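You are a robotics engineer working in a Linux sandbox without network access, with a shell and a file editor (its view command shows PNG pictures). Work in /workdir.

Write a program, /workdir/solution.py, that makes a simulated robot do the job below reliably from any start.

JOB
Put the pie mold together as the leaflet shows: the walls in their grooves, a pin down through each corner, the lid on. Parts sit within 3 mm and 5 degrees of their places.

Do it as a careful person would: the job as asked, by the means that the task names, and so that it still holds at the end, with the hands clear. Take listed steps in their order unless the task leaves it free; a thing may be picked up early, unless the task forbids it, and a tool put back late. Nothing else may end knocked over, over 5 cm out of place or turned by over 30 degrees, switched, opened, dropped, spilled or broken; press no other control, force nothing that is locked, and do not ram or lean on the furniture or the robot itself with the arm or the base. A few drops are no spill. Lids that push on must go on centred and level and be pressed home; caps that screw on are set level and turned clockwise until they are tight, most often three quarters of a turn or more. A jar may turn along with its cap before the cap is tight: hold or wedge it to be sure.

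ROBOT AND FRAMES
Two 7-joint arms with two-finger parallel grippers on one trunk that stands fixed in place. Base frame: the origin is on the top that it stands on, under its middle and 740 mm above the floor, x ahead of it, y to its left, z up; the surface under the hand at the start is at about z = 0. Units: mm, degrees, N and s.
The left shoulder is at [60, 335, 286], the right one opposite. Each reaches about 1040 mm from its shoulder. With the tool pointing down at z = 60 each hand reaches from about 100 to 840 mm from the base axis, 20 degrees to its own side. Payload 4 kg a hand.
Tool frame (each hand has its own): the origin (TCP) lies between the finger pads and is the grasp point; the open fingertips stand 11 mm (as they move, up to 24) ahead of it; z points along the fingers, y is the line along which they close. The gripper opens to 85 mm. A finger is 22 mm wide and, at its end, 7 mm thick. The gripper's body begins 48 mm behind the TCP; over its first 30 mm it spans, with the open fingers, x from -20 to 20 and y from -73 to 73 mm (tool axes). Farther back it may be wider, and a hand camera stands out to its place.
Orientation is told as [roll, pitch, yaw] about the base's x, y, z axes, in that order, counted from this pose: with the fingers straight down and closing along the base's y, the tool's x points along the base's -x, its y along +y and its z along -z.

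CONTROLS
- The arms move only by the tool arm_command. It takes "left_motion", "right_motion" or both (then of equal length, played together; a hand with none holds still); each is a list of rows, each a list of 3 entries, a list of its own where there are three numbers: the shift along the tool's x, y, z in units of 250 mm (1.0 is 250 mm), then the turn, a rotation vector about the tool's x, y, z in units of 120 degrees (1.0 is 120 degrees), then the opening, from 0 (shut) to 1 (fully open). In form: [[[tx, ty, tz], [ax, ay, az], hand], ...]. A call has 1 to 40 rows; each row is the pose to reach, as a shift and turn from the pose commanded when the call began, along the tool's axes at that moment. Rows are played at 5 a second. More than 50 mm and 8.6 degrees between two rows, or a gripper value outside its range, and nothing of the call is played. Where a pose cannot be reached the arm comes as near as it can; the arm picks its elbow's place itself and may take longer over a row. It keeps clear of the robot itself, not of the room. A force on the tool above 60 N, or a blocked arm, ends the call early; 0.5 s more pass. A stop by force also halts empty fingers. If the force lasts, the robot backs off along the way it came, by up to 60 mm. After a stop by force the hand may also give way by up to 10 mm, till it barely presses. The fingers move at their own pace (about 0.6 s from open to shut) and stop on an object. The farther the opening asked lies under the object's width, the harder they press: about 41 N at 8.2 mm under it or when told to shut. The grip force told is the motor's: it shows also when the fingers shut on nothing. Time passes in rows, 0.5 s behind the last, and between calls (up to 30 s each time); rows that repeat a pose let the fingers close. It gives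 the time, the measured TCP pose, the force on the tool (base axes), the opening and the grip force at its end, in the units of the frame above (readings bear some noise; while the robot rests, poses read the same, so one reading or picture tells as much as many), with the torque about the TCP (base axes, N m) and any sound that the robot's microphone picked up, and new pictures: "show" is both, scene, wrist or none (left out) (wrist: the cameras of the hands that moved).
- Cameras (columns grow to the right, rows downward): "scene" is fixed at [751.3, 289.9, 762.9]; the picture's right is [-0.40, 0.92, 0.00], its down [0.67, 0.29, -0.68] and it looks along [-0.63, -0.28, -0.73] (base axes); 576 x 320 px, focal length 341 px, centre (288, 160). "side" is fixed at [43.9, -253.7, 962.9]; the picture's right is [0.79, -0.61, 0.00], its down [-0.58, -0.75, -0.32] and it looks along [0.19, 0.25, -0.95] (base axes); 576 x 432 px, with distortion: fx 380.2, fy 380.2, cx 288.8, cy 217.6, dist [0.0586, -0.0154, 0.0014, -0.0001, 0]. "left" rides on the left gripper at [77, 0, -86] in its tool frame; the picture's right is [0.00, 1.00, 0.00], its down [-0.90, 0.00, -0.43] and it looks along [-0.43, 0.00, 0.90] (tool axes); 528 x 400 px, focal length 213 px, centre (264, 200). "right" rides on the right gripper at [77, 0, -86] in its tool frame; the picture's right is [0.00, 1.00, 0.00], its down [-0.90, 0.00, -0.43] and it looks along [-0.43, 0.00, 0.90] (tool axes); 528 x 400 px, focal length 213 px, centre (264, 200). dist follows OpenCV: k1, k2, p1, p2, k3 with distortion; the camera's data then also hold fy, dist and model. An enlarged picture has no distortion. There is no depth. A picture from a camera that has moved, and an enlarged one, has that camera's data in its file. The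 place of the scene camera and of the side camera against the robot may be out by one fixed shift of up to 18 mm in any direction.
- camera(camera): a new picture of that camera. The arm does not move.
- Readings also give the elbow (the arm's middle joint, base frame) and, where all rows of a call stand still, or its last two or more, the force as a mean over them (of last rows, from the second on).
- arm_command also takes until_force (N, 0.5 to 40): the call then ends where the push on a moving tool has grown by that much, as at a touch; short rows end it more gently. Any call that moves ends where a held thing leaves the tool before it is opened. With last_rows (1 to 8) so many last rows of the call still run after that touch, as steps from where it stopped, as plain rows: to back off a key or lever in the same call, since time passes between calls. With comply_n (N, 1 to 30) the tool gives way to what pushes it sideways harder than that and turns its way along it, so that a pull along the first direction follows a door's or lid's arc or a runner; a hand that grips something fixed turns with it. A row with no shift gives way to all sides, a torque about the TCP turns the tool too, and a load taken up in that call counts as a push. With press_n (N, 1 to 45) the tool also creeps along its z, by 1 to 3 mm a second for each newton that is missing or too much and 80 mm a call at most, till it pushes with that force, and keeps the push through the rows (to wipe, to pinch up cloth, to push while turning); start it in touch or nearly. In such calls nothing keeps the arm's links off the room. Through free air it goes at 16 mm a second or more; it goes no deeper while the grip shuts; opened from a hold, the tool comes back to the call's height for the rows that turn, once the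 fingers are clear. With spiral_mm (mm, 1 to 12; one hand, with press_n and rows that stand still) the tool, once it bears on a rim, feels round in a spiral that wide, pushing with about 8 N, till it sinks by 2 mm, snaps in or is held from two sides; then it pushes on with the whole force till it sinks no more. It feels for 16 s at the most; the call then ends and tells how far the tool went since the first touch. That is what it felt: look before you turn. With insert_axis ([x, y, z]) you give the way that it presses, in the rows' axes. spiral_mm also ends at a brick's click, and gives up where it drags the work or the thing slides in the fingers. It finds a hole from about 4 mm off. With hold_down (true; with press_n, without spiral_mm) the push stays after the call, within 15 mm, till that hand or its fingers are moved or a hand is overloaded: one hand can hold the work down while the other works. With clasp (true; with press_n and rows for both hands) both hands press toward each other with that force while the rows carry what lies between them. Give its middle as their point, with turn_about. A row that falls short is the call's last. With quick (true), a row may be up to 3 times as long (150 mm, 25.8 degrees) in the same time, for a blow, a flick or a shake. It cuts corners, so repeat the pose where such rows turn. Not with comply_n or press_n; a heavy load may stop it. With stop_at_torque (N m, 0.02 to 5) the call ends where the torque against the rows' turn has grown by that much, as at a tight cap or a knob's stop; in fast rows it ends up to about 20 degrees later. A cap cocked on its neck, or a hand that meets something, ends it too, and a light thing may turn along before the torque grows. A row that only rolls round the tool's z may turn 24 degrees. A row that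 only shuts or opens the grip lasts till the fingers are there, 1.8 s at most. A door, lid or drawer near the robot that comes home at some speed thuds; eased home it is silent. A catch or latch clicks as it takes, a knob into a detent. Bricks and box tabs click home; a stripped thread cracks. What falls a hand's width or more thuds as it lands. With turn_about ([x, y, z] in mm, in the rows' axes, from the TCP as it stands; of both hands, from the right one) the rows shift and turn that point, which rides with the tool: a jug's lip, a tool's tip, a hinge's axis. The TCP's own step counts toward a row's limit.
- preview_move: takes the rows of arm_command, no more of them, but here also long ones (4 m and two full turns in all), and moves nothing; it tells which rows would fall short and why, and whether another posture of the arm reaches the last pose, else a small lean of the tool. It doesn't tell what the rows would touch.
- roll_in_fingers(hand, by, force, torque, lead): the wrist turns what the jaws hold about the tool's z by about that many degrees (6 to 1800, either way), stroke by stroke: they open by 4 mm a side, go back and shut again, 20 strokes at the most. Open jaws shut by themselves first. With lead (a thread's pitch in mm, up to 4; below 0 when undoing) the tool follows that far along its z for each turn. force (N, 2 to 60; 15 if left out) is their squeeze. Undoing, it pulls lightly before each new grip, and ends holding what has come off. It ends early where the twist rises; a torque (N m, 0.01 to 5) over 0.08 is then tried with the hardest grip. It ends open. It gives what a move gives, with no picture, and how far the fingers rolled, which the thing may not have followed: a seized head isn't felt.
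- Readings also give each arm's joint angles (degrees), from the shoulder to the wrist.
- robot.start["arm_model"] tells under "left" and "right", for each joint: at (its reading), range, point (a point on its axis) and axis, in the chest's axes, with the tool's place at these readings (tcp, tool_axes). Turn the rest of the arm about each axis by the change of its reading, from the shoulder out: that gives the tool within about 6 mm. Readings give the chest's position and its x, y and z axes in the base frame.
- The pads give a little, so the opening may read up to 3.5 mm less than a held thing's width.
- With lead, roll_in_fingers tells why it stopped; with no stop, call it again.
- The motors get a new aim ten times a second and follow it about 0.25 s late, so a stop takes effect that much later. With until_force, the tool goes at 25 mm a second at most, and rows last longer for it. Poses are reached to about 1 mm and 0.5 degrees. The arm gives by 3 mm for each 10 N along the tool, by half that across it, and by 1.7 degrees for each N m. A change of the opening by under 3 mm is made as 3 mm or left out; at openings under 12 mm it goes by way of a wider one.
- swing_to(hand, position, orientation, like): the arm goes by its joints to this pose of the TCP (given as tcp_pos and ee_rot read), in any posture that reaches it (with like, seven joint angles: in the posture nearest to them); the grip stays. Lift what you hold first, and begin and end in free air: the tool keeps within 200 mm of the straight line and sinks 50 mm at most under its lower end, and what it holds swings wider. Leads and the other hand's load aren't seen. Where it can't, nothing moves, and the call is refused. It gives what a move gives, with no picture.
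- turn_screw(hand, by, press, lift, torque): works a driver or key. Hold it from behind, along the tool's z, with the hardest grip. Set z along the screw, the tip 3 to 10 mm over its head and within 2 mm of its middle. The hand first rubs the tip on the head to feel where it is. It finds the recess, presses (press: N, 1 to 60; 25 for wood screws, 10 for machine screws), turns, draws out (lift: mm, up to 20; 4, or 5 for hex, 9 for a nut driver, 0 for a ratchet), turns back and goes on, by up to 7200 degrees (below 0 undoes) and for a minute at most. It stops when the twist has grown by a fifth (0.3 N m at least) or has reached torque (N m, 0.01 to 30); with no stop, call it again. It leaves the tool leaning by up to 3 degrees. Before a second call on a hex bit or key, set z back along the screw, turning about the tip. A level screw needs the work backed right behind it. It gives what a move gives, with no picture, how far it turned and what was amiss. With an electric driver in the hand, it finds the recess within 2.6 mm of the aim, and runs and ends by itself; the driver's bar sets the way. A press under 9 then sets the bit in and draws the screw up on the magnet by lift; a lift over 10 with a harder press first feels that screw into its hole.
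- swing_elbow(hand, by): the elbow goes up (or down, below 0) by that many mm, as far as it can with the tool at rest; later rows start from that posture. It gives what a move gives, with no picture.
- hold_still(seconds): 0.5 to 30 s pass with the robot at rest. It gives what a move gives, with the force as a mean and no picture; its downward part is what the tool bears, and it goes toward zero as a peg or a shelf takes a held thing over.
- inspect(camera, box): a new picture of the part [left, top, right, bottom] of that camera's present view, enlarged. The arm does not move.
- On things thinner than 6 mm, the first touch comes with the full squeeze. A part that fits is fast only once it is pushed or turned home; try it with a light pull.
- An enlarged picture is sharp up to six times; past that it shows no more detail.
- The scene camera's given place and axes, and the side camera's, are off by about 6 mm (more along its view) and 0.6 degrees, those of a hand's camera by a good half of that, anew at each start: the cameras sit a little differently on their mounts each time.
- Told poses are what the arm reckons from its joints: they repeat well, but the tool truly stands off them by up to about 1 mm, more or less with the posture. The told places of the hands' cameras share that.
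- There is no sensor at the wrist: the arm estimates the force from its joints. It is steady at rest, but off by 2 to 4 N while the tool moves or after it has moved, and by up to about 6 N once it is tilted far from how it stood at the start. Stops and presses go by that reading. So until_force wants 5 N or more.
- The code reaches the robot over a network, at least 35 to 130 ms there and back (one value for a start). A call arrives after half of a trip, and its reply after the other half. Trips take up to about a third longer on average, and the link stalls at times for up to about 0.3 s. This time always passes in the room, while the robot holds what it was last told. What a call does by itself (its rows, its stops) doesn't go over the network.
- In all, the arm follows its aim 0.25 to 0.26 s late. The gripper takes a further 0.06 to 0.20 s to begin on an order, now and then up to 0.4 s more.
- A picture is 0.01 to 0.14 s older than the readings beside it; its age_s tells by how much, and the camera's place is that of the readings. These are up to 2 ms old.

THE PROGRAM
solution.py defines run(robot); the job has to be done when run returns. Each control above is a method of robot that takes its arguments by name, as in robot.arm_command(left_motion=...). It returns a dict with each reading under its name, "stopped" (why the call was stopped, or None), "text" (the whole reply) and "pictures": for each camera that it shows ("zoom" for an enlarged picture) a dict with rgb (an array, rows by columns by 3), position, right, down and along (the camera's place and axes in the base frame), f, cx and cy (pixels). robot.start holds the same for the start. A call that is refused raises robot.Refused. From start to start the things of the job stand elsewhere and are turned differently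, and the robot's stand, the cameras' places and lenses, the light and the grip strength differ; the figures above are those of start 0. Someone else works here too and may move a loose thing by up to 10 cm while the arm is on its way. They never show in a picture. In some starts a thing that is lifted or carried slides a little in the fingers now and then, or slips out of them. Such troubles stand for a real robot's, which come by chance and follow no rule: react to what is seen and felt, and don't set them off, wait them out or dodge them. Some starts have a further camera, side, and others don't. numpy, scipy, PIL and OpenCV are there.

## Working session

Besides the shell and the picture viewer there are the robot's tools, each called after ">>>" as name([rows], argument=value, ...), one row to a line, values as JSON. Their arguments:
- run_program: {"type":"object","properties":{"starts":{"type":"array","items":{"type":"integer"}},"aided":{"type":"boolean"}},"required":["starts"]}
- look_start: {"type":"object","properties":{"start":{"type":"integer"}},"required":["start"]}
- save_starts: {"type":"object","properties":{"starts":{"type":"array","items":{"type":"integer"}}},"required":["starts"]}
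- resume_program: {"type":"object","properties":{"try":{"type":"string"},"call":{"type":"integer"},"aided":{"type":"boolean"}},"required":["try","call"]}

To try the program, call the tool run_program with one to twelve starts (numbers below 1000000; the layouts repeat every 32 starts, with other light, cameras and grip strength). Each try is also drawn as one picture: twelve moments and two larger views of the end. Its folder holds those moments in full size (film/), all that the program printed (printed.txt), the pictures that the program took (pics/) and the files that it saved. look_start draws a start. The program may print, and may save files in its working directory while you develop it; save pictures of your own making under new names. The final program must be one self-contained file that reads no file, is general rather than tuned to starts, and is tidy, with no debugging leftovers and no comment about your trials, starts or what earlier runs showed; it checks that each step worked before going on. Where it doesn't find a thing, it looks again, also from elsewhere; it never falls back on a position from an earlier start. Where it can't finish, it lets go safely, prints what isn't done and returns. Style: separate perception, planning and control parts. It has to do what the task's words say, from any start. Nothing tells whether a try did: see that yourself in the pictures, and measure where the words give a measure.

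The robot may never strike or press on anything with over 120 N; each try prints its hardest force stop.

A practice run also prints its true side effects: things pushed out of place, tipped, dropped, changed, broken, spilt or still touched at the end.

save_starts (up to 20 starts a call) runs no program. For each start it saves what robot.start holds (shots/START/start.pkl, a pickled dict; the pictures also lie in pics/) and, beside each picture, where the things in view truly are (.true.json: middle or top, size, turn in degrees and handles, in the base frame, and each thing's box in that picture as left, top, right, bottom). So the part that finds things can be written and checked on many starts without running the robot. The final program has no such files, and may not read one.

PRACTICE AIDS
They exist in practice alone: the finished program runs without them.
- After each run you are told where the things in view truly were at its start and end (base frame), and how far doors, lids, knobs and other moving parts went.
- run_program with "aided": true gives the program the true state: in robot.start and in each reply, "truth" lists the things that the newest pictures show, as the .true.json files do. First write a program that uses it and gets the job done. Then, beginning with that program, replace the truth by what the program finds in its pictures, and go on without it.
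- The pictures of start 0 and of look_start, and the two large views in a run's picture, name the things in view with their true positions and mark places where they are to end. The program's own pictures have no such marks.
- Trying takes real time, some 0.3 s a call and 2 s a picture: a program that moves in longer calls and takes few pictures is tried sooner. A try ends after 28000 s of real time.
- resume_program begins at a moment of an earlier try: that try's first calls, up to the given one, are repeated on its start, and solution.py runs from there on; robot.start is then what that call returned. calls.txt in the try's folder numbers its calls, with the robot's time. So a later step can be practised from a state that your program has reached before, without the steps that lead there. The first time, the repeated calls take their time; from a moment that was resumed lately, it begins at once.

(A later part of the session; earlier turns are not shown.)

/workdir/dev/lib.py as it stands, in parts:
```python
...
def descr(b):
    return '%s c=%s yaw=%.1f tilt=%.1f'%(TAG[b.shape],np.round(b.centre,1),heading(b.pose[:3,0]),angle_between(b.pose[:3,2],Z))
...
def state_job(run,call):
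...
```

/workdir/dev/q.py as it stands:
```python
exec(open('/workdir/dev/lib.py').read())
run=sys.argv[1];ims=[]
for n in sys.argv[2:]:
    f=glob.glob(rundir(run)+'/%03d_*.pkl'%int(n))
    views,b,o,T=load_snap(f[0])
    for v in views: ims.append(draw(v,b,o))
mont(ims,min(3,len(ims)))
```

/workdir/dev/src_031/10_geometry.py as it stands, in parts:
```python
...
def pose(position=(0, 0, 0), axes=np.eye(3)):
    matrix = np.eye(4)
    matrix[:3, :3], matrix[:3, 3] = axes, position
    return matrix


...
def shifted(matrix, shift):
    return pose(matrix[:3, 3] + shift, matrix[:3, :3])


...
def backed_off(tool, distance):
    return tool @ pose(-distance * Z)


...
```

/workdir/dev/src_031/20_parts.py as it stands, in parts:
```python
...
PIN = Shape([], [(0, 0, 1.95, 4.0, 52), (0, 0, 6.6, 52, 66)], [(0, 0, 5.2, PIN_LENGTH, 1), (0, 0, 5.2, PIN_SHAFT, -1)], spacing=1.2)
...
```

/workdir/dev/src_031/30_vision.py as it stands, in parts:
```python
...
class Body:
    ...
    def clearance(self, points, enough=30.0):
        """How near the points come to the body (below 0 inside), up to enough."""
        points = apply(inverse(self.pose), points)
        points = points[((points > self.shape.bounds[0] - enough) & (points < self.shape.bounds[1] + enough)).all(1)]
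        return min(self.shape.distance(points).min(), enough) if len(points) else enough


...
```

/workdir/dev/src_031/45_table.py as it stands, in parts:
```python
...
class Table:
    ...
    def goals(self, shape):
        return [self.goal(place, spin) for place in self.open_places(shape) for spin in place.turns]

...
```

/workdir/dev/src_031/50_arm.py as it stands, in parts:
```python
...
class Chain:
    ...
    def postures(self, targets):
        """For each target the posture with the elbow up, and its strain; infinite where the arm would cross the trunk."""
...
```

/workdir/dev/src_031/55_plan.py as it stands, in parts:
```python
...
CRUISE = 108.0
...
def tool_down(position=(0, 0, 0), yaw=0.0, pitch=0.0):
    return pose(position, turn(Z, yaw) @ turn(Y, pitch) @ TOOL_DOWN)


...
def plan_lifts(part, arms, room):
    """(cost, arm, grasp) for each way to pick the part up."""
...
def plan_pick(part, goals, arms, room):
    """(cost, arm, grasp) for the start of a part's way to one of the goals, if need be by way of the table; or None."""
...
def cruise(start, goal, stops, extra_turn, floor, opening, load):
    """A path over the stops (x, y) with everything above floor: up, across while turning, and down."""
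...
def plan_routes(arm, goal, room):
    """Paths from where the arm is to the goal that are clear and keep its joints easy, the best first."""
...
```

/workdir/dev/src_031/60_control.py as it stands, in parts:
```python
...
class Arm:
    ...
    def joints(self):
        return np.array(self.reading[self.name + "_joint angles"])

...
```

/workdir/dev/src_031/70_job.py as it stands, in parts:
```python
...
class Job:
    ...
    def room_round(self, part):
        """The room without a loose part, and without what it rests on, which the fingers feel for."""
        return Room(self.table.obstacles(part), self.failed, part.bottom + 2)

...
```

View /workdir/dev/m.png

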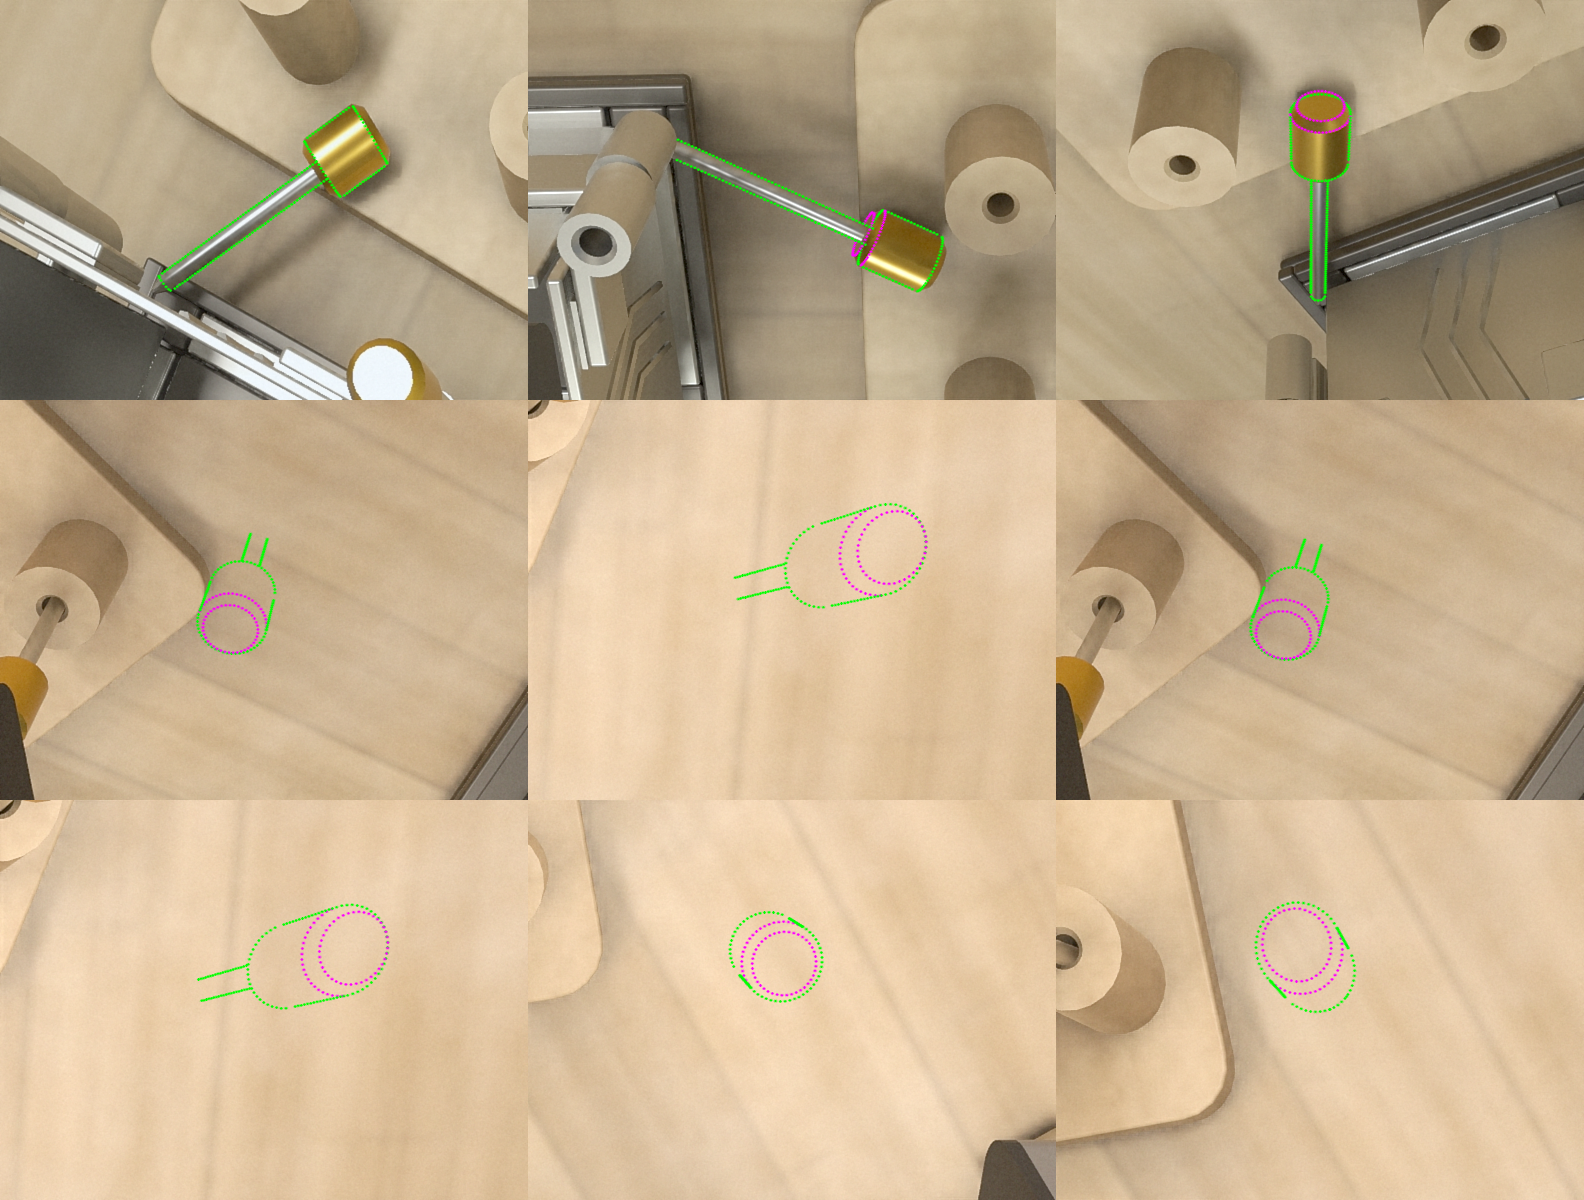

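```bash
cd /workdir; W=170 dev/L 142 | grep -E "fit|set down|SETBACK|DROP|drag|search mold|stopped" | sed -E 's/np.float64//; s/array//' | cut -c1-140 | tail -n +9 | head -70; echo; W=170 dev/L 144 | grep -E "fit|set down|SETBACK|DROP|drag|stopped" | sed -E 's/np.float64//; s/array//' | cut -c1-140 | tail -n +5 | head -40
```

```text
465 fit pin 0.75 [225.3 -29.2 42.] yaw=0.1 lean=1.8 <[-0.7 -0.2 0.] 0 t2> right 6.0
525 fit pin 0.80 [231.6 290.1 42.] yaw=-0.1 lean=0.8 <[0.6 0.1 0.] 0 t2> right 6.7
579 fit pin 0.67 [160.4 -29.5 42.1] yaw=0.0 lean=1.5 <[-0.6 -0.5 0.1] 0 t2> right 7.2
637 fit pin 0.80 [167.7 296.5 42.] yaw=-0.0 lean=0.7 <[0.7 -0.5 0.] 0 t2> right 7.5
691 fit lid 0.72 [306.2 -106. 24.6] yaw=89.9 lean=0.4 <[-0.8 -1. 0.6] -0 t0> right 1.7
711 DROP lid right [306.9 -105.9 78.2]
768 search mold [((0.6099139647376398), ([191.47, 122.69, 43.77]))]
777 fit lid 0.75 [305.8 -106.6 24.9] yaw=90.0 lean=0.5 <[-1.2 -0.6 0.9] 0 t0> left 2.3
799 DROP lid left [191. 122.8 149.6]
855 search mold [((0.4404901010673415), ([193.16, 122.3 , 43.99]))]
874 fit lid 0.66 [186.6 105.4 65.4] yaw=76.7 lean=35.2 <[-0.4 0.4 -0.6] -0 t35> left 200.0
882 fit pin 0.70 [171.9 214.9 57.1] yaw=-14.9 lean=4.2 <[0.9 -1.1 1.1] 0 t4> right 23.9
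929 fit pin 0.72 [258.7 191.6 54.4] yaw=45.1 lean=0.9 <[0.7 -1.4 0.4] 0 t1> right 22.7
973 fit pin 0.68 [214.6 29.4 54.5] yaw=-14.9 lean=1.6 <[-0.4 0.4 0.5] 0 t2> right 23.6
1020 fit short 0.59 [213.6 200.4 38.9] yaw=-15.1 lean=1.9 <[0.6 -0.6 1.9] -0 t0> right 16.2
1042 set down at [327. 107. 0.] -45.00000000000002
1054 fit lid 0.66 [186.6 105.4 65.5] yaw=76.6 lean=35.1 <[-10.4 -9.6 6.5] 8 t24> right 200.0
1072 SETBACK a lid is not where it seemed 
1127 search mold [((0.0856240289175497), ([252.31, 299.15, 4.48]))]
1168 search mold [((0.09728292279971648), ([252.84, 303.77, 4.46]))]
1195 fit pin 1.00 [127.7 51.8 54.2] yaw=-0.4 lean=4.8 <[1.7 0.8 0.2] 0 t2> right 19.8
1240 fit long 0.66 [151.7 132.7 37.1] yaw=75.9 lean=1.6 <[0.7 -0.3 0.1] -0 t2> right 1.5
1263 set down at [374. 230. 0.] 89.99999999999999
1275 fit long 0.62 [260. 105. 13.2] yaw=-102.6 lean=103.3 <[2. -1. 1.2] 0 t103> left 10.1
1299 SETBACK the fingers missed a long wall 
1356 search mold [((0.4519704939253202), ([191.48, 122.48, 3.7]))]
1382 fit long 0.60 [266.9 102.9 12.4] yaw=-101.0 lean=103.4 <[-0.1 -0.1 0.4] -0 t103> left 15.4
1402 SETBACK the fingers missed a long wall 
1458 search mold [((0.5759336157268425), ([192.92, 122.48, 4.71]))]
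1482 search mold [((0.42335734559258653), ([192.89, 122.59, 4.23]))]
1501 fit long 0.67 [270.8 100.2 12.1] yaw=-98.2 lean=103.3 <[-0.2 0.2 0.1] -0 t103> left 10.3
1523 SETBACK the fingers missed a long wall 
1579 search mold [((0.4729718744108201), ([192.36, 122.77, 4.01]))]
1603 search mold [((0.45602213327961966), ([192.5 , 122.71, 4.03]))]
1622 fit long 0.68 [279.2 97.6 12.4] yaw=-94.4 lean=103.2 <[0.2 -0.4 0.4] -0 t103> left 13.1
1645 SETBACK the fingers missed a long wall 
1701 search mold [((0.4444703994311549), ([192.78, 122.62, 4.28]))]
1725 search mold [((0.4155601050569484), ([192.83, 122.59, 4.13]))]
1744 fit long 0.68 [275.8 95.4 11.9] yaw=-99.5 lean=101.5 <[-0.2 0.4 -0.1] 0 t102> left 9.8
1767 SETBACK the fingers missed a long wall 
1824 search mold [((0.4270088568529669), ([192.15, 122.48, 3.63]))]
1856 search mold [((0.4150031785802161), ([192.22, 122.52, 3.55]))]
1864 fit short 0.64 [166.2 15.3 12.7] yaw=165.9 lean=81.0 <[0.2 -0.7 0.7] -0 t81> right 20.4
1906 set down at [306. -70. 0.] -90.00000000000003
1919 fit long 0.54 [372.2 230.7 33.2] yaw=92.3 lean=0.5 <[0.2 -1.3 0.2] 0 t0> right 2.6
1990 fit long 0.53 [287.2 91.5 9.5] yaw=83.5 lean=83.6 <[-1.8 -0.5 -2.5] 178 t100> right 8.2
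2012 DROP long left [287.7 50.1 60.3]
2069 search mold [((0.4397564209160314), ([190.34, 122.49, 34.59]))]
2083 search mold [((0.4362017016803053), ([190.31, 122.43, 34.52]))]
2092 fit long 0.56 [290.7 91.8 12.5] yaw=-96.0 lean=98.2 <[0.7 -0.2 0.5] 0 t97> left 7.8
2177 SETBACK a long wall does not go in 
2231 search mold [((0.40664862585216865), ([190.13, 122.66, 34.41]))]
2248 set down at [366. 250. 0.] -90.00000000000003
2263 fit lid 0.70 [246.8 111.6 21.8] yaw=87.5 lean=10.5 <[0.8 -0.4 -1.2] -0 t9> right 16.3
2283 set down at [330. -190. 0.] 45.00000000000001
2294 fit long 0.43 [370.2 250.5 33.6] yaw=-89.9 lean=0.1 <[1.2 -0.5 0.6] 0 t0> right 1.6

377 fit pin 0.75 [276.2 -78.7 42.1] yaw=0.0 lean=1.6 <[0.2 0.3 0.1] 0 t2> left 5.9
430 fit pin 0.77 [289.9 240.5 42.2] yaw=-0.4 lean=2.4 <[-1.1 -0.5 0.2] 0 t2> left 6.1
455 DROP pin left [287.2 188.5 182.]
520 fit pin 0.74 [291.2 240.8 42.1] yaw=-0.1 lean=2.2 <[0.2 -0.2 0.1] 0 t4> left 6.3
574 fit pin 0.72 [211.4 -77.9 42.1] yaw=0.1 lean=0.3 <[0.4 1.1 0.1] 0 t2> left 6.4
596 DROP pin left [201.5 -59. 182.2]
660 fit pin 0.71 [208.5 -77.8 42.1] yaw=0.2 lean=3.2 <[-0.5 1.2 0.1] 0 t5> left 6.7
682 DROP pin left [184.1 -7.8 196.1]
747 fit pin 0.78 [226.8 239.3 42.1] yaw=-0.2 lean=1.7 <[0.8 -1.7 0.1] 0 t2> right 7.5
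806 fit pin 0.62 [-21.7 143.3 9.3] yaw=-38.8 lean=78.4 <[7.3 -1.7 2.3] 0 t90> right 20.4
817 SETBACK the left arm finds no route 
877 fit pin 0.59 [-21.3 143.5 16.9] yaw=-34.7 lean=89.7 <[7.7 -1.5 9.9] 0 t90> left 21.3
897 SETBACK the fingers missed a corner pin 
961 fit pin 0.75 [-28.3 142.7 6.5] yaw=-47.6 lean=82.5 <[1.7 -0.3 -0.5] 0 t90> left 20.3
972 SETBACK the left arm finds no route 
1033 fit pin 0.60 [-23.9 143. 11.9] yaw=111.6 lean=90.4 <[6.1 0. 4.9] 0 t90> left 21.4
1044 SETBACK the left arm finds no route 
1104 fit pin 0.60 [-23.4 142.2 15.3] yaw=12.7 lean=89.8 <[6.6 -0.8 8.3] 0 t90> left 21.2
1115 SETBACK the left arm finds no route 
1177 fit pin 0.61 [-29.5 142.4 3.] yaw=-38.6 lean=81.5 <[0.5 -0.6 -4.] 0 t90> right 20.9
1189 SETBACK the right arm finds no route 
1251 fit pin 0.62 [-23.4 143.1 15.8] yaw=115.5 lean=91.1 <[6.6 0.1 8.8] 0 t90> left 21.4
1263 SETBACK the left arm finds no route 
1323 fit pin 0.60 [-22.8 142.2 16.1] yaw=127.9 lean=91.1 <[7.2 -0.8 9.1] 0 t90> left 21.6
1334 SETBACK the left arm finds no route 
1395 fit pin 0.58 [-31.1 140.7 4.5] yaw=-37.4 lean=86.3 <[-1.1 -2.3 -2.5] 0 t90> left 20.7
1408 SETBACK the right arm finds no route 
1468 fit pin 0.60 [-23.2 142.5 16.5] yaw=22.0 lean=89.8 <[6.8 -0.5 9.5] 0 t90> left 21.2
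1479 SETBACK the left arm finds no route 
1540 fit pin 0.70 [-28.7 142.1 5.8] yaw=-49.0 lean=81.4 <[1.3 -0.9 -1.2] 0 t90> left 20.9
1551 SETBACK the left arm finds no route 
1612 fit pin 0.61 [-24.8 143.4 12.3] yaw=124.3 lean=91.6 <[5.2 0.4 5.3] 0 t90> left 23.4
1623 SETBACK the left arm finds no route 
1683 fit pin 0.61 [-24.2 142.5 14.6] yaw=51.2 lean=90.1 <[5.8 -0.5 7.6] 0 t90> left 21.3
1694 SETBACK the left arm finds no route 
1755 fit pin 0.62 [-28.1 142.3 8.6] yaw=125.0 lean=93.4 <[1.9 -0.7 1.6] 0 t90> left 38.1
1766 SETBACK the left arm finds no route 
1827 fit pin 0.62 [-23. 142.7 16.6] yaw=106.3 lean=91.0 <[7. -0.3 9.6] 0 t90> left 21.3
1838 SETBACK the left arm finds no route 
1898 fit pin 0.67 [-30.3 141.6 8.3] yaw=-44.4 lean=85.7 <[-0.3 -1.4 1.3] 0 t90> left 25.5
```

```bash
cd /workdir; awk '$1>=855 && $1<=882' runs/031_start142/log.txt | grep -v travel | sed -E 's/ +/ /g; s/stopped in row.*got//' | cut -c1-170; awk '$1>=1275 && $1<=1300' runs/031_start142/log.txt | grep -v travel | sed -E 's/ +/ /g; s/stopped in row.*got//' | cut -c1-170;
```

```text
 855 211 search mold [(np.float64(0.4404901010673415), array([193.16, 122.3 , 43.99]))]
 855 221 find ['lid 0.66 [186.6 104.7 65.4] yaw=76.6 lean=35.4 <[-0.4 -0.3 -0.6] -0 t35>']
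 865 222 snap 66 inspect
 865 225 sits long 0.67 [233.2 111.3 37.4] yaw=-105.1 lean=4.5 <[ 0.2 -0.7 0.4] -0 t4> [ 1.2 -0.7 -0.3] 0.4
 865 225 sits long 0.58 [152.7 133.1 37.9] yaw=75.3 lean=0.8 <[ 0.7 -0.9 0.9] 0 t0> [-0.8 0.2 -1.7] 1.7
 865 225 sits short 0.48 [172. 44. 38.5] yaw=165.8 lean=0.8 <[-0. 0. 1.5] -0 t1> [-0.1 -0.5 0. ] 0.8
 865 225 sits short 0.59 [213.6 200.4 38.9] yaw=-15.1 lean=1.9 <[ 0.6 -0.6 0.9] -0 t2> [ 0.1 0. -0.3] 0.3
 865 225 sits pin 0.68 [214.6 29.4 54.5] yaw=-14.9 lean=1.6 <[-0.4 0.4 0.5] 0 t1> [ 0.5 -0.1 0.1] 0.1
 865 225 sits pin 0.72 [258.7 191.6 54.4] yaw=45.1 lean=0.9 <[-0.3 -1.4 1.4] 0 t1> [ 1.1 -0.7 -0.8] 0.8
 865 225 sits pin 0.71 [128. 51.1 55.2] yaw=15.1 lean=3.2 <[ 1. -0.9 1.2] 0 t4> [-0.6 -1.1 -1.2] 1.2
 865 225 sits pin 0.70 [171.9 214.9 57.1] yaw=-14.9 lean=4.2 <[ 0.9 -1.1 1.1] 0 t4> [-0.1 -0.1 -0.1] 0.1
 874 226 refresh lid 0.66 [186.6 105.4 65.4] yaw=76.7 lean=35.2 <[-0.4 0.4 -0.6] -0 t35>
 874 226 snap 67 refresh
 874 226 mounts [ 73.32 -1.02 -80.65] [ 73.24 0.04 -84.9 ]
 874 226 fit lid 0.66 [186.6 105.4 65.4] yaw=76.7 lean=35.2 <[-0.4 0.4 -0.6] -0 t35> left 200.0
 882 227 refresh lid 0.66 [186.6 105.4 65.5] yaw=76.6 lean=35.1 <[-0.4 0.4 -0.5] -0 t35>
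 882 227 snap 69 refresh
 882 230 fit pin 0.70 [171.9 214.9 57.1] yaw=-14.9 lean=4.2 <[ 0.9 -1.1 1.1] 0 t4> right 23.9
1275 481 fit long 0.62 [260. 105. 13.2] yaw=-102.6 lean=103.3 <[ 2. -1. 1.2] 0 t103> left 10.1
1287 482 refresh long 0.65 [258.3 105.6 12.4] yaw=-102.7 lean=103.4 <[ 0.3 -0.4 0.4] 0 t103>
1287 482 snap 99 refresh
1292 485 hover long 0.53 [258.4 106.1 11.9] yaw=-102.7 lean=104.1 <[ 0.4 0.1 -0.1] 0 t103>
1292 485 snap 100 hover
1292 485 final long 0.65 [258.3 105.6 12.3] yaw=-102.7 lean=103.4 <[ 0.3 -0.4 0.3] 0 t103>
1295 485 stopped left  [253. 76. 26.6] [0.9 1.2 2. ]
1296 485 stopped left  [252.6 76. 27.1] [-0.6 0.6 1.6]
1296 485 feel True [-0.6 0.1 5.7] [-0.6 0.6 1.6]
1298 485 grip left 34.4 [-6.6 3.9 27. ]
1299 485 SETBACK the fingers missed a long wall 
```

```bash
cd /workdir; python dev/q.py 031_start142 67 99 100
```

```text
(no output)
```

View /workdir/dev/m.png

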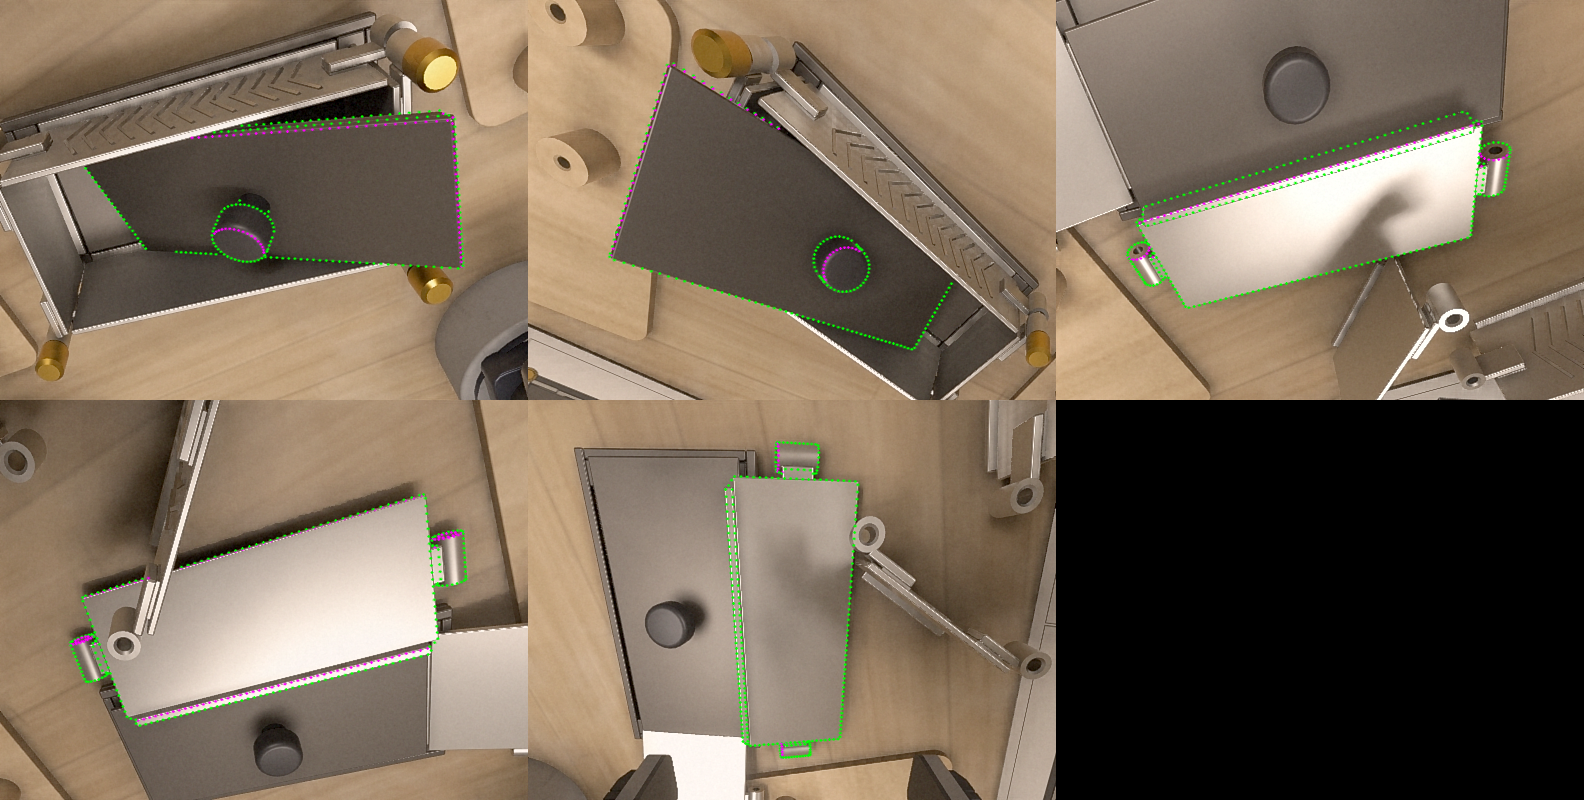

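```bash
cd /workdir; awk '$1>=1054 && $1<=1071' runs/031_start148/log.txt | sed -E 's/ +/ /g; s/stopped in row.*got//' | cut -c1-170; echo; awk '$1>=800 && $1<=818 || $1>=955 && $1<=973' runs/031_start144/log.txt | sed -E 's/ +/ /g; s/stopped in row.*got//' | cut -c1-250; ls runs/031_start144 | grep state | sed -n 8,30p | tr '\n' ' '
```

```text
1054 369 fit pin 0.88 [220.5 -5.4 5.6] yaw=-144.7 lean=87.1 <[ 1.5 0.6 -1.4] 0 t90> left 19.2
1058 369 travel left 18 [ 93. -72. 139.] [ 80. 25. -8. 109. 5. 46. -60.] 
1062 369 travel left 8 [231. 45. 162.] [ 46. 21. -3. 113. -12. 57. -40.] 
1064 370 refresh pin 0.88 [218.8 -4. 5.8] yaw=-118.0 lean=88.8 <[-0.2 2. -1.2] 0 t90>
1064 370 snap 88 refresh
1066 371 travel left 7 [243. 9. 113.] [ 39. 31. -1. 114. -32. 50. -44.] 
1068 371 hover pin 0.61 [218.8 -5.4 5.9] yaw=-89.8 lean=89.6 <[-0.2 0.6 -1.1] 0 t90>
1068 371 snap 89 hover
1068 371 final pin 0.58 [219.5 -4.8 8.8] yaw=12.3 lean=94.5 <[0.5 1.2 1.8] 0 t90>
1070 371 stopped left stopped in row 4 (left hand): the force on the tool passed its limit at 84 N (the readings are from after the stop); the commanded pose is now the m
1070 371 SETBACK the left arm was stopped: stopped in row 4 (left hand): the force on the tool passed its limit at 84 N (the readings are from after the stop); the comman

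 804 236 travel right 29 [244. 16. 196.] [ 68. 25. 21. 100. -21. 68. -37.] 
 806 236 snap 61 inspect
 806 239 sits long 0.66 [192.2 76.6 37.9] yaw=88.4 lean=0.7 <[0.2 0.6 0.9] 0 t0> [-0.2 -0.5 -0.1] 0.1
 806 239 sits long 0.66 [273.2 74.7 37.4] yaw=-91.6 lean=0.1 <[0.2 0.7 0.4] 0 t0> [-0.3 -0.2 -0.5] 0.5
 806 239 sits short 0.61 [230.2 -4.8 37.8] yaw=178.6 lean=0.6 <[0.2 0.2 0.8] -0 t0> [-0.5 -0.3 -0.2] 0.2
 806 239 sits short 0.64 [235.2 156.3 37.8] yaw=-1.5 lean=0.3 <[0.2 0.3 0.8] -0 t0> [ 0.1 -0.4 -0.3] 0.3
 806 239 sits pin 0.71 [275. -9.8 54.3] yaw=-31.6 lean=0.3 <[1. 0.2 0.3] 0 t0> [ 0.1 -0.4 -0.6] 0.6
 806 239 sits pin 0.73 [279.6 158.8 54.6] yaw=-1.6 lean=1.2 <[ 0.6 -0.2 0.6] 0 t0> [ 0.1 -0.2 -0.5] 0.5
 806 239 sits pin 0.73 [190.7 160.7 55.1] yaw=178.4 lean=0.2 <[ 0.7 -0.3 1.1] 0 t0> [-0.3 -0.7 -0.1] 0.1
 806 240 fit pin 0.62 [-21.7 143.3 9.3] yaw=-38.8 lean=78.4 <[ 7.3 -1.7 2.3] 0 t90> right 20.4
 808 240 travel right 16 [ 98. 72. 165.] [85. 32. -0. 92. 1. 71. 4.] 
 814 245 refresh pin 0.75 [-25.6 145.9 12.5] yaw=-35.4 lean=86.0 <[3.4 0.9 5.5] 0 t90>
 814 245 snap 62 refresh
 817 248 SETBACK the left arm finds no route 
 955 280 travel left 16 [235. 152. 197.] [ 47. -4. -14. 136. 18. 42. 107.] 
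 959 280 travel left 9 [381. 39. 156.] [ 30. 31. -4. 97. -14. 60. 124.] 
 961 280 snap 67 inspect
 961 283 sits long 0.64 [191.1 76. 37.5] yaw=88.2 lean=0.6 <[-0.9 -0. 0.5] 0 t0> [-0.2 -0.7 0.2] 0.3
 961 283 sits long 0.61 [271.8 74.3 36.4] yaw=-91.7 lean=0.6 <[-1.2 0.3 -0.6] 0 t0> [-0.7 -0. -0.6] 0.6
 961 283 sits short 0.58 [228.9 -5.3 36.8] yaw=178.3 lean=0.7 <[-1.1 -0.3 -0.2] -1 t0> [-0.6 -0.3 -0.4] 0.4
 961 283 sits short 0.61 [234.2 155.8 37.4] yaw=-1.6 lean=0.2 <[-0.8 -0.2 0.4] -1 t0> [-0.1 -0.3 0. ] 0.0
 961 283 sits pin 0.62 [273.4 -10.5 53.1] yaw=-31.7 lean=0.5 <[-0.6 -0.5 -0.9] 0 t0> [-0.3 -0.4 -0.9] 0.9
 961 283 sits pin 0.71 [278.6 158.2 53.9] yaw=-1.7 lean=1.1 <[-0.4 -0.8 -0.1] 0 t0> [-0.1 -0.2 -0.3] 0.3
 961 283 sits pin 0.70 [189.6 160.4 54.7] yaw=178.3 lean=0.6 <[-0.4 -0.6 0.7] 0 t0> [-0.7 -0.6 0.1] 0.1
 961 283 mounts [ 72.01 -1.49 -85.9 ] [ 75.59 2.76 -86.52]
 961 284 fit pin 0.75 [-28.3 142.7 6.5] yaw=-47.6 lean=82.5 <[ 1.7 -0.3 -0.5] 0 t90> left 20.3
 963 284 travel left 16 [-101. 127. 140.] [ 89. 15. -46. 132. 17. 39. 92.] 
 968 284 travel left 24 [ 83. 187. 162.] [ 67. 4. -18. 137. 3. 54. 2.] 
 970 285 refresh pin 0.75 [-29.5 143.7 5.1] yaw=-45.0 lean=85.9 <[ 0.5 0.7 -1.9] 0 t90>
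 970 285 snap 69 refresh
 972 288 SETBACK the left arm finds no route 
state_0306.z state_0377.z state_0397.z state_0430.z state_0453.z state_0520.z state_0540.z state_0574.z state_0594.z state_0660.z state_0680.z state_0747.z state_0771.z state_0806.z state_0877.z state_0961.z state_1033.z state_1104.z state_1177.z state_1251.z state_1323.z state_1395.z state_1468.z 
```

```bash
cd /workdir; cat > dev/t_r3.py <<'E'
exec(open('/workdir/dev/lib.py').read())
job,T=state_job('031_start144',961)
t=job.table
part=[p for p in t.loose if p.shape is PIN][0]
part.pose=shifted(part.pose,np.array([-29.5,143.7,6.5])-part.centre)
print(descr(part),part.pose[:3,2])
room=job.room_round(part)
lifts=sorted(plan_lifts(part,job.arms,room),key=lambda l:l[0])
for c,arm,g in lifts[:12]:
    tool=part.pose@g.entry;h=backed_off(tool,95)
    j,s=arm.chain.postures([tool,h,shifted(tool,90*Z)])
    print('%.1f'%c,arm.name,g.flat,g.width,'z',tool[:3,2].round(2),'x',tool[:3,0].round(2),s.round(1),j[1].round(),len(list(itertools.islice(plan_routes(arm,h,job.room()),2))))
print(plan_pick(part,t.goals(PIN),job.arms,room))
print([ (a.name,a.parked,a.joints.round(),a.chain.limits.tolist()) for a in job.arms])
E
python dev/t_r3.py; sed -n 44,56p src/50_arm.py; sed -n 968,973p runs/031_start144/calls.txt
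```

```text
pin c=[-29.5 143.7   6.5] yaw=-47.6 tilt=82.5 [ 0.66 -0.74  0.13]
5.2 left True 68.0 z [ 0.39  0.2  -0.9 ] x [-0.64 -0.65 -0.42] [0.8 0.8 0.8] [136.  29.   3. 119.   9.  56.  -3.] 0
5.9 right True 68.0 z [ 0.39  0.2  -0.9 ] x [0.64 0.65 0.42] [0.8 0.8 0.8] [132.  38.  14. 101.  25.  47. -95.] 0
5.9 right True 68.0 z [ 0.39  0.2  -0.9 ] x [-0.64 -0.65 -0.42] [0.8 0.8 0.8] [132.  38.  14. 101.  25.  47.  85.] 0
6.0 left True 68.0 z [ 0.24  0.04 -0.97] x [-0.71 -0.68 -0.21] [2.8 0.8 1.1] [135.  17.   4. 134.  12.  41.  -4.] 0
7.0 left True 68.0 z [ 0.39  0.2  -0.9 ] x [-0.64 -0.65 -0.42] [0.8 0.8 0.8] [136.  29.   3. 120.   9.  56.  -3.] 0
7.3 left True 68.0 z [ 0.39  0.2  -0.9 ] x [-0.64 -0.65 -0.42] [0.8 0.8 0.8] [136.  30.   3. 118.   9.  57.  -3.] 0
7.7 right True 68.0 z [ 0.39  0.2  -0.9 ] x [0.64 0.65 0.42] [0.8 0.8 0.8] [131.  38.  14. 101.  25.  47. -94.] 0
7.7 right True 68.0 z [ 0.39  0.2  -0.9 ] x [-0.64 -0.65 -0.42] [0.8 0.8 0.8] [131.  38.  14. 101.  25.  47.  86.] 0
7.7 left True 68.0 z [ 0.24  0.04 -0.97] x [-0.71 -0.68 -0.21] [2.4 0.8 1. ] [136.  18.   4. 133.  11.  41.  -4.] 0
8.0 right True 68.0 z [ 0.39  0.2  -0.9 ] x [0.64 0.65 0.42] [0.8 0.8 0.8] [133.  38.  14. 101.  24.  47. -95.] 0
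8.0 right True 68.0 z [ 0.39  0.2  -0.9 ] x [-0.64 -0.65 -0.42] [0.8 0.8 0.8] [133.  38.  14. 101.  24.  47.  85.] 0
8.4 left True 68.0 z [ 0.24  0.04 -0.97] x [-0.71 -0.68 -0.21] [3.2 0.9 1.3] [135.  17.   4. 135.  12.  40.  -4.] 2
(np.float64(20.174721899864174), <__main__.Arm object at 0x7fef55a46c10>, <__main__.Grasp object at 0x7fef55798c20>)
[('right', True, array([  7.,  -0.,   7.,  38.,  -0., 108.,  24.]), [[-175.0, 175.0], [-126.0, 126.0], [-175.0, 175.0], [2.0, 145.0], [-175.0, 175.0], [-117.0, 117.0], [-175.0, 175.0]]), ('left', False, array([ 30.,  31.,  -4.,  97., -14.,  60., 124.]), [[-175.0, 175.0], [-126.0, 126.0], [-175.0, 175.0], [2.0, 145.0], [-175.0, 175.0], [-117.0, 117.0], [-175.0, 175.0]])]
        cost += (joints[..., 0] / 150) ** 2 + (joints[..., 2] / 90) ** 2 + (joints[..., 4] / 120) ** 2
        cost += np.maximum(0, 1 - np.abs(joints[..., 5]) / 25) + np.maximum(0, 1 - joints[..., 3] / 40)
        return np.where(margin.min(-1) > 2, cost, np.inf)

    def postures(self, targets):
        """For each target the posture with the elbow up, and its strain; infinite where the arm would cross the trunk."""
        targets = np.asarray(targets)
        reaches = (targets[:, :3, 3] - WRIST_BACK * targets[:, :3, 2] - self.root) * [1, 1, 0]
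        seeds = np.tile([0.0, 25, 0, 90, 0, 65, 0], (len(targets), 1))
        seeds[:, 0] = np.degrees(np.arctan2(reaches[:, 1], reaches[:, 0])) * self.axes[0, 2]
        roll = np.einsum("ni,nij->nj", targets[:, :3, 0], self.forward(seeds)[1])
        seeds[:, 6] = np.degrees(np.arctan2(roll[:, 1], roll[:, 0])) * np.sign(self.axes[6] @ self.tool[:3, 2])
        joints, reached = self.solve(targets, seeds)
968 1385.7 s arm_command
969 1386.9 s hold_still
970 1387.0 s inspect
971 1390.3 s arm_command
972 1393.0 s swing_to
973 1397.9 s swing_to
```

```bash
cd /workdir; cat >> dev/t_r3.py <<'E'
room=job.room()
for c,arm,g in lifts[:3]:
    goal=backed_off(part.pose@g.entry,95)
    if arm.parked:
        tl=tool_down((310,200*arm.side,340),0);arm.aim=tl
    for stops in ([],[(150,150)],[(200,150)],[(100,150)],[(200,150),(60,150)]):
      for floor in (CRUISE,190,290):
        path=cruise(arm.aim,goal,stops,0,floor,85,None)
        joints,strains=arm.chain.postures(path)
        print(arm.name,stops,floor,'strain %.1f'%strains.max(),'clr %.1f'%room.clearance(path,85),'end %.1f'%room.clearance(path[-1:],85),np.abs(np.diff(joints[:,6])).max().round())
E
python dev/t_r3.py | tail -45
```

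```text
left [] 108.0 strain inf clr -20.6 end 17.2 16.0
left [] 190 strain inf clr -20.5 end 17.2 15.0
left [] 290 strain inf clr -19.8 end 17.2 14.0
left [(150, 150)] 108.0 strain inf clr 5.9 end 17.2 18.0
left [(150, 150)] 190 strain 0.8 clr 5.7 end 17.2 17.0
left [(150, 150)] 290 strain 0.8 clr 5.7 end 17.2 16.0
left [(200, 150)] 108.0 strain 2.4 clr 3.4 end 17.2 20.0
left [(200, 150)] 190 strain 0.8 clr 2.9 end 17.2 18.0
left [(200, 150)] 290 strain 0.8 clr 2.8 end 17.2 16.0
left [(100, 150)] 108.0 strain 2.6 clr 7.2 end 17.2 19.0
left [(100, 150)] 190 strain 0.8 clr 7.4 end 17.2 17.0
left [(100, 150)] 290 strain 0.8 clr 7.4 end 17.2 16.0
left [(200, 150), (60, 150)] 108.0 strain inf clr 13.8 end 17.2 20.0
left [(200, 150), (60, 150)] 190 strain 0.8 clr 14.0 end 17.2 18.0
left [(200, 150), (60, 150)] 290 strain 0.8 clr 14.0 end 17.2 17.0
right [] 108.0 strain inf clr -43.4 end 17.2 14.0
right [] 190 strain inf clr -42.6 end 17.2 14.0
right [] 290 strain inf clr -42.0 end 17.2 13.0
right [(150, 150)] 108.0 strain inf clr 10.8 end 17.2 12.0
right [(150, 150)] 190 strain inf clr 11.2 end 17.2 12.0
right [(150, 150)] 290 strain inf clr 11.2 end 17.2 12.0
right [(200, 150)] 108.0 strain inf clr 6.2 end 17.2 12.0
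right [(200, 150)] 190 strain inf clr 6.5 end 17.2 12.0
right [(200, 150)] 290 strain inf clr 6.5 end 17.2 12.0
right [(100, 150)] 108.0 strain inf clr -0.0 end 17.2 13.0
right [(100, 150)] 190 strain inf clr 2.9 end 17.2 13.0
right [(100, 150)] 290 strain inf clr 3.1 end 17.2 12.0
right [(200, 150), (60, 150)] 108.0 strain inf clr 17.2 end 17.2 12.0
right [(200, 150), (60, 150)] 190 strain inf clr 17.2 end 17.2 12.0
right [(200, 150), (60, 150)] 290 strain inf clr 17.2 end 17.2 12.0
right [] 108.0 strain inf clr -41.2 end 17.2 10.0
right [] 190 strain inf clr -42.6 end 17.2 10.0
right [] 290 strain inf clr -43.2 end 17.2 9.0
right [(150, 150)] 108.0 strain inf clr 3.5 end 17.2 6.0
right [(150, 150)] 190 strain inf clr 4.2 end 17.2 6.0
right [(150, 150)] 290 strain inf clr 4.3 end 17.2 6.0
right [(200, 150)] 108.0 strain inf clr 0.4 end 17.2 5.0
right [(200, 150)] 190 strain inf clr -0.2 end 17.2 5.0
right [(200, 150)] 290 strain inf clr 0.1 end 17.2 5.0
right [(100, 150)] 108.0 strain inf clr -0.8 end 17.2 6.0
right [(100, 150)] 190 strain inf clr 0.1 end 17.2 6.0
right [(100, 150)] 290 strain inf clr 0.3 end 17.2 6.0
right [(200, 150), (60, 150)] 108.0 strain inf clr 11.9 end 17.2 5.0
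right [(200, 150), (60, 150)] 190 strain inf clr 12.2 end 17.2 5.0
right [(200, 150), (60, 150)] 290 strain inf clr 12.3 end 17.2 5.0
```

```bash
cd /workdir; sed -n '/^class Shape/,$p' src/10_geometry.py; grep -n "def lies_on" -A16 src/*.py
```

```text
class Shape:
    """A rigid thing made of boxes (x0, x1, y0, y1, z0, z1) and upright rods (x, y, radius, z0, z1).

    circles (x, y, radius, z, facing) and strokes (start, end, facing) are lines drawn on its faces.
    """

    def __init__(self, boxes=(), rods=(), circles=(), strokes=(), bevel=0.5, rod_bevels=None, spacing=3.0):
        boxes = np.array(boxes, float).reshape(-1, 3, 2)
        self.low, self.high = boxes.min(2), boxes.max(2)
        self.rods = np.array(rods, float).reshape(-1, 5)
        self.spacing = spacing
        rod_bevels = rod_bevels or [(0.0, 0.0)] * len(self.rods)
        edges = []
        for low, high in zip(self.low, self.high):
            edges += self._box_edges(low, high, bevel)
        for (x, y, radius, z0, z1), (lower, upper) in zip(self.rods, rod_bevels):
            edges += [self._circle(x, y, radius, z0, -1, lower), self._circle(x, y, radius, z1, 1, upper)]
        edges += [self._circle(*circle) for circle in circles]
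        edges += [self._line(np.array(a, float), np.array(b, float), facing, facing, 0.0) for a, b, facing in strokes]
        edges = np.vstack(edges)
        self.bounds = np.array([edges[:, :3].min(0), edges[:, :3].max(0)])
        self.skeleton = edges[:, :3]
        self.rod_bevels = rod_bevels
        self.edges = edges[self.distance(edges[:, :3] + 0.15 * (edges[:, 6:9] + edges[:, 9:12])) > 0.02]

    def _line(self, start, end, face_a, face_b, bevel):
        count = max(1, round(np.linalg.norm(end - start) / self.spacing))
        points = start + np.outer((np.arange(count) + 0.5) / count, end - start)
        rest = np.concatenate([unit(end - start), face_a, face_b, [bevel]])
        return np.hstack([points, np.tile(rest, (count, 1))])

    def _box_edges(self, low, high, bevel):
        lines = []
        for along in range(3):
            first, second = (along + 1) % 3, (along + 2) % 3
            for side_a, side_b in itertools.product((-1, 1), repeat=2):
                start = low.copy()
                start[first] = high[first] if side_a > 0 else low[first]
                start[second] = high[second] if side_b > 0 else low[second]
                end = start.copy()
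                end[along] = high[along]
                lines.append(self._line(start, end, side_a * np.eye(3)[first], side_b * np.eye(3)[second], bevel))
        return lines

    def _circle(self, x, y, radius, z, facing, bevel=None):
        count = max(12, round(3 * np.pi * radius / self.spacing))
        angles = (np.arange(count) + 0.5) * 2 * np.pi / count
        radial = np.stack([np.cos(angles), np.sin(angles), np.zeros(count)], 1)
        face = np.tile(facing * Z, (count, 1))
        return np.hstack([[x, y, z] + radius * radial, np.cross(Z, radial), face,
                          face if bevel is None else radial, np.full((count, 1), bevel or 0.0)])

    @property
    def centre(self):
        return self.bounds.mean(0)

    @property
    def radius(self):
        return np.linalg.norm(self.bounds[1] - self.bounds[0]) / 2

    def cloud(self):
        """Points all over the surface."""
        def span(start, end):
            return np.linspace(start, end, 2 + int((end - start) / (1.7 * self.spacing)))

        clouds = []
        for low, high in zip(self.low, self.high):
            grid = np.stack(np.meshgrid(*map(span, low, high)), -1).reshape(-1, 3)
            clouds.append(grid[((grid == low) | (grid == high)).any(1)])
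        for x, y, radius, z0, z1 in self.rods:
            clouds += [self._circle(x, y, radius, z, 1)[:, :3] for z in span(z0, z1)]
        return np.vstack(clouds)

    def distance(self, points):
        """How far points of the shape's own frame lie outside it (below 0 inside)."""
        points = points[:, None]
        out = np.maximum(self.low - points, points - self.high)
        to_boxes = np.linalg.norm(np.maximum(out, 0), axis=2) + np.minimum(out.max(2), 0)
        radial = np.linalg.norm(points[..., :2] - self.rods[:, :2], axis=2) - self.rods[:, 2]
        axial = np.maximum(self.rods[:, 3] - points[..., 2], points[..., 2] - self.rods[:, 4])
        to_rods = np.hypot(np.maximum(radial, 0), np.maximum(axial, 0)) + np.minimum(np.maximum(radial, axial), 0)
        return np.hstack([to_boxes, to_rods]).min(1, initial=1e3)

    def hides(self, points, eye):
        """Which of the points the shape hides from the eye (all in the shape's own frame)."""
        rays = eye - points
        rays = np.where(np.abs(rays) < 1e-6, 1e-6, rays)[:, None]
        points = points[:, None]
        a, b = (self.low - points) / rays, (self.high - points) / rays
        hidden = (np.maximum(np.minimum(a, b).max(2), 0) < np.minimum(np.maximum(a, b).min(2), 1)).any(1)
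        offset = points[..., :2] - self.rods[:, :2]
        square = (rays[..., :2] ** 2).sum(2)
        middle = -(offset * rays[..., :2]).sum(2) / square
        half = np.sqrt(np.maximum(middle ** 2 - ((offset ** 2).sum(2) - self.rods[:, 2] ** 2) / square, 0))
        a, b = (self.rods[:, 3] - points[..., 2]) / rays[..., 2], (self.rods[:, 4] - points[..., 2]) / rays[..., 2]
        enter = np.maximum(np.maximum(middle - half, np.minimum(a, b)), 0)
        leave = np.minimum(np.minimum(middle + half, np.maximum(a, b)), 1)
        return hidden | (enter < leave).any(1)

    def outline(self, eye):
        """The edges that the eye sees: points, their directions, and whether they are contours."""
        corner, along, face_a, face_b, bevel = np.split(self.edges, [3, 6, 9, 12], axis=1)
        sight = unit(eye - corner)
        front_a, front_b = (face_a * sight).sum(1) > 0.03, (face_b * sight).sum(1) > 0.03
        contour = front_a != front_b
        outward = unit(face_a + face_b)
        across = unit(np.cross(along, sight))
        across *= np.sign((across * outward).sum(1))[:, None]
        points = corner - bevel * (face_a + face_b) + bevel * np.where(contour[:, None], across, outward)
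        keep = (front_a | front_b) & (np.abs((along * sight).sum(1)) < 0.97)
        found = [(points[keep], along[keep], contour[keep], (corner + 0.1 * outward)[keep])]
        for (x, y, radius, z0, z1), (lower, upper) in zip(self.rods, self.rod_bevels):
            offset = eye[:2] - [x, y]
            if np.linalg.norm(offset) > max(radius + 1, 0.2 * abs(eye[2] - z1)):
                heights = np.arange(z0 + lower + 1, z1 - upper - 0.5, self.spacing / 1.5)
                for side in (-1, 1):
                    angle = np.arctan2(offset[1], offset[0]) + side * np.arccos(radius / np.linalg.norm(offset))
                    radial = np.array([np.cos(angle), np.sin(angle), 0])
                    line = [x, y, 0] + radius * radial + np.outer(heights, Z)
                    found.append((line, np.tile(Z, (len(line), 1)), np.ones(len(line), bool), line + 0.15 * radial))
        points, along, contour, probes = (np.concatenate(column) for column in zip(*found))
        seen = ~self.hides(probes, eye)
        return points[seen], along[seen], contour[seen]
src/40_search.py:191:def lies_on(upper, lower):
src/40_search.py-192-    """Whether one part would be in the way of lifting another; if each seems to be, the higher one is."""
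src/40_search.py-193-    def covers(first, second):
src/40_search.py-194-        cloud = second.cloud[(second.shape.cloud[:, 2] > PIN_SHAFT) | (second.shape is not PIN)]
src/40_search.py-195-        return first.hides(cloud + 2 * Z, second.centre + 1e4 * Z).mean() > 0.025
src/40_search.py-196-
src/40_search.py-197-    return upper is not lower and covers(upper, lower) and (upper.centre[2] > lower.centre[2] or not covers(lower, upper))
src/40_search.py-198-
src/40_search.py-199-
src/40_search.py-200-def distinct(bodies, count, rivals=1):
src/40_search.py-201-    """The first count of the bodies, with no more than rivals of them in the same room."""
src/40_search.py-202-    chosen = []
src/40_search.py-203-    for body in bodies:
src/40_search.py-204-        if len(chosen) < count and sum(overlap(body, other) for other in chosen) < rivals:
src/40_search.py-205-            chosen.append(body)
src/40_search.py-206-    return chosen
src/40_search.py-207-
```

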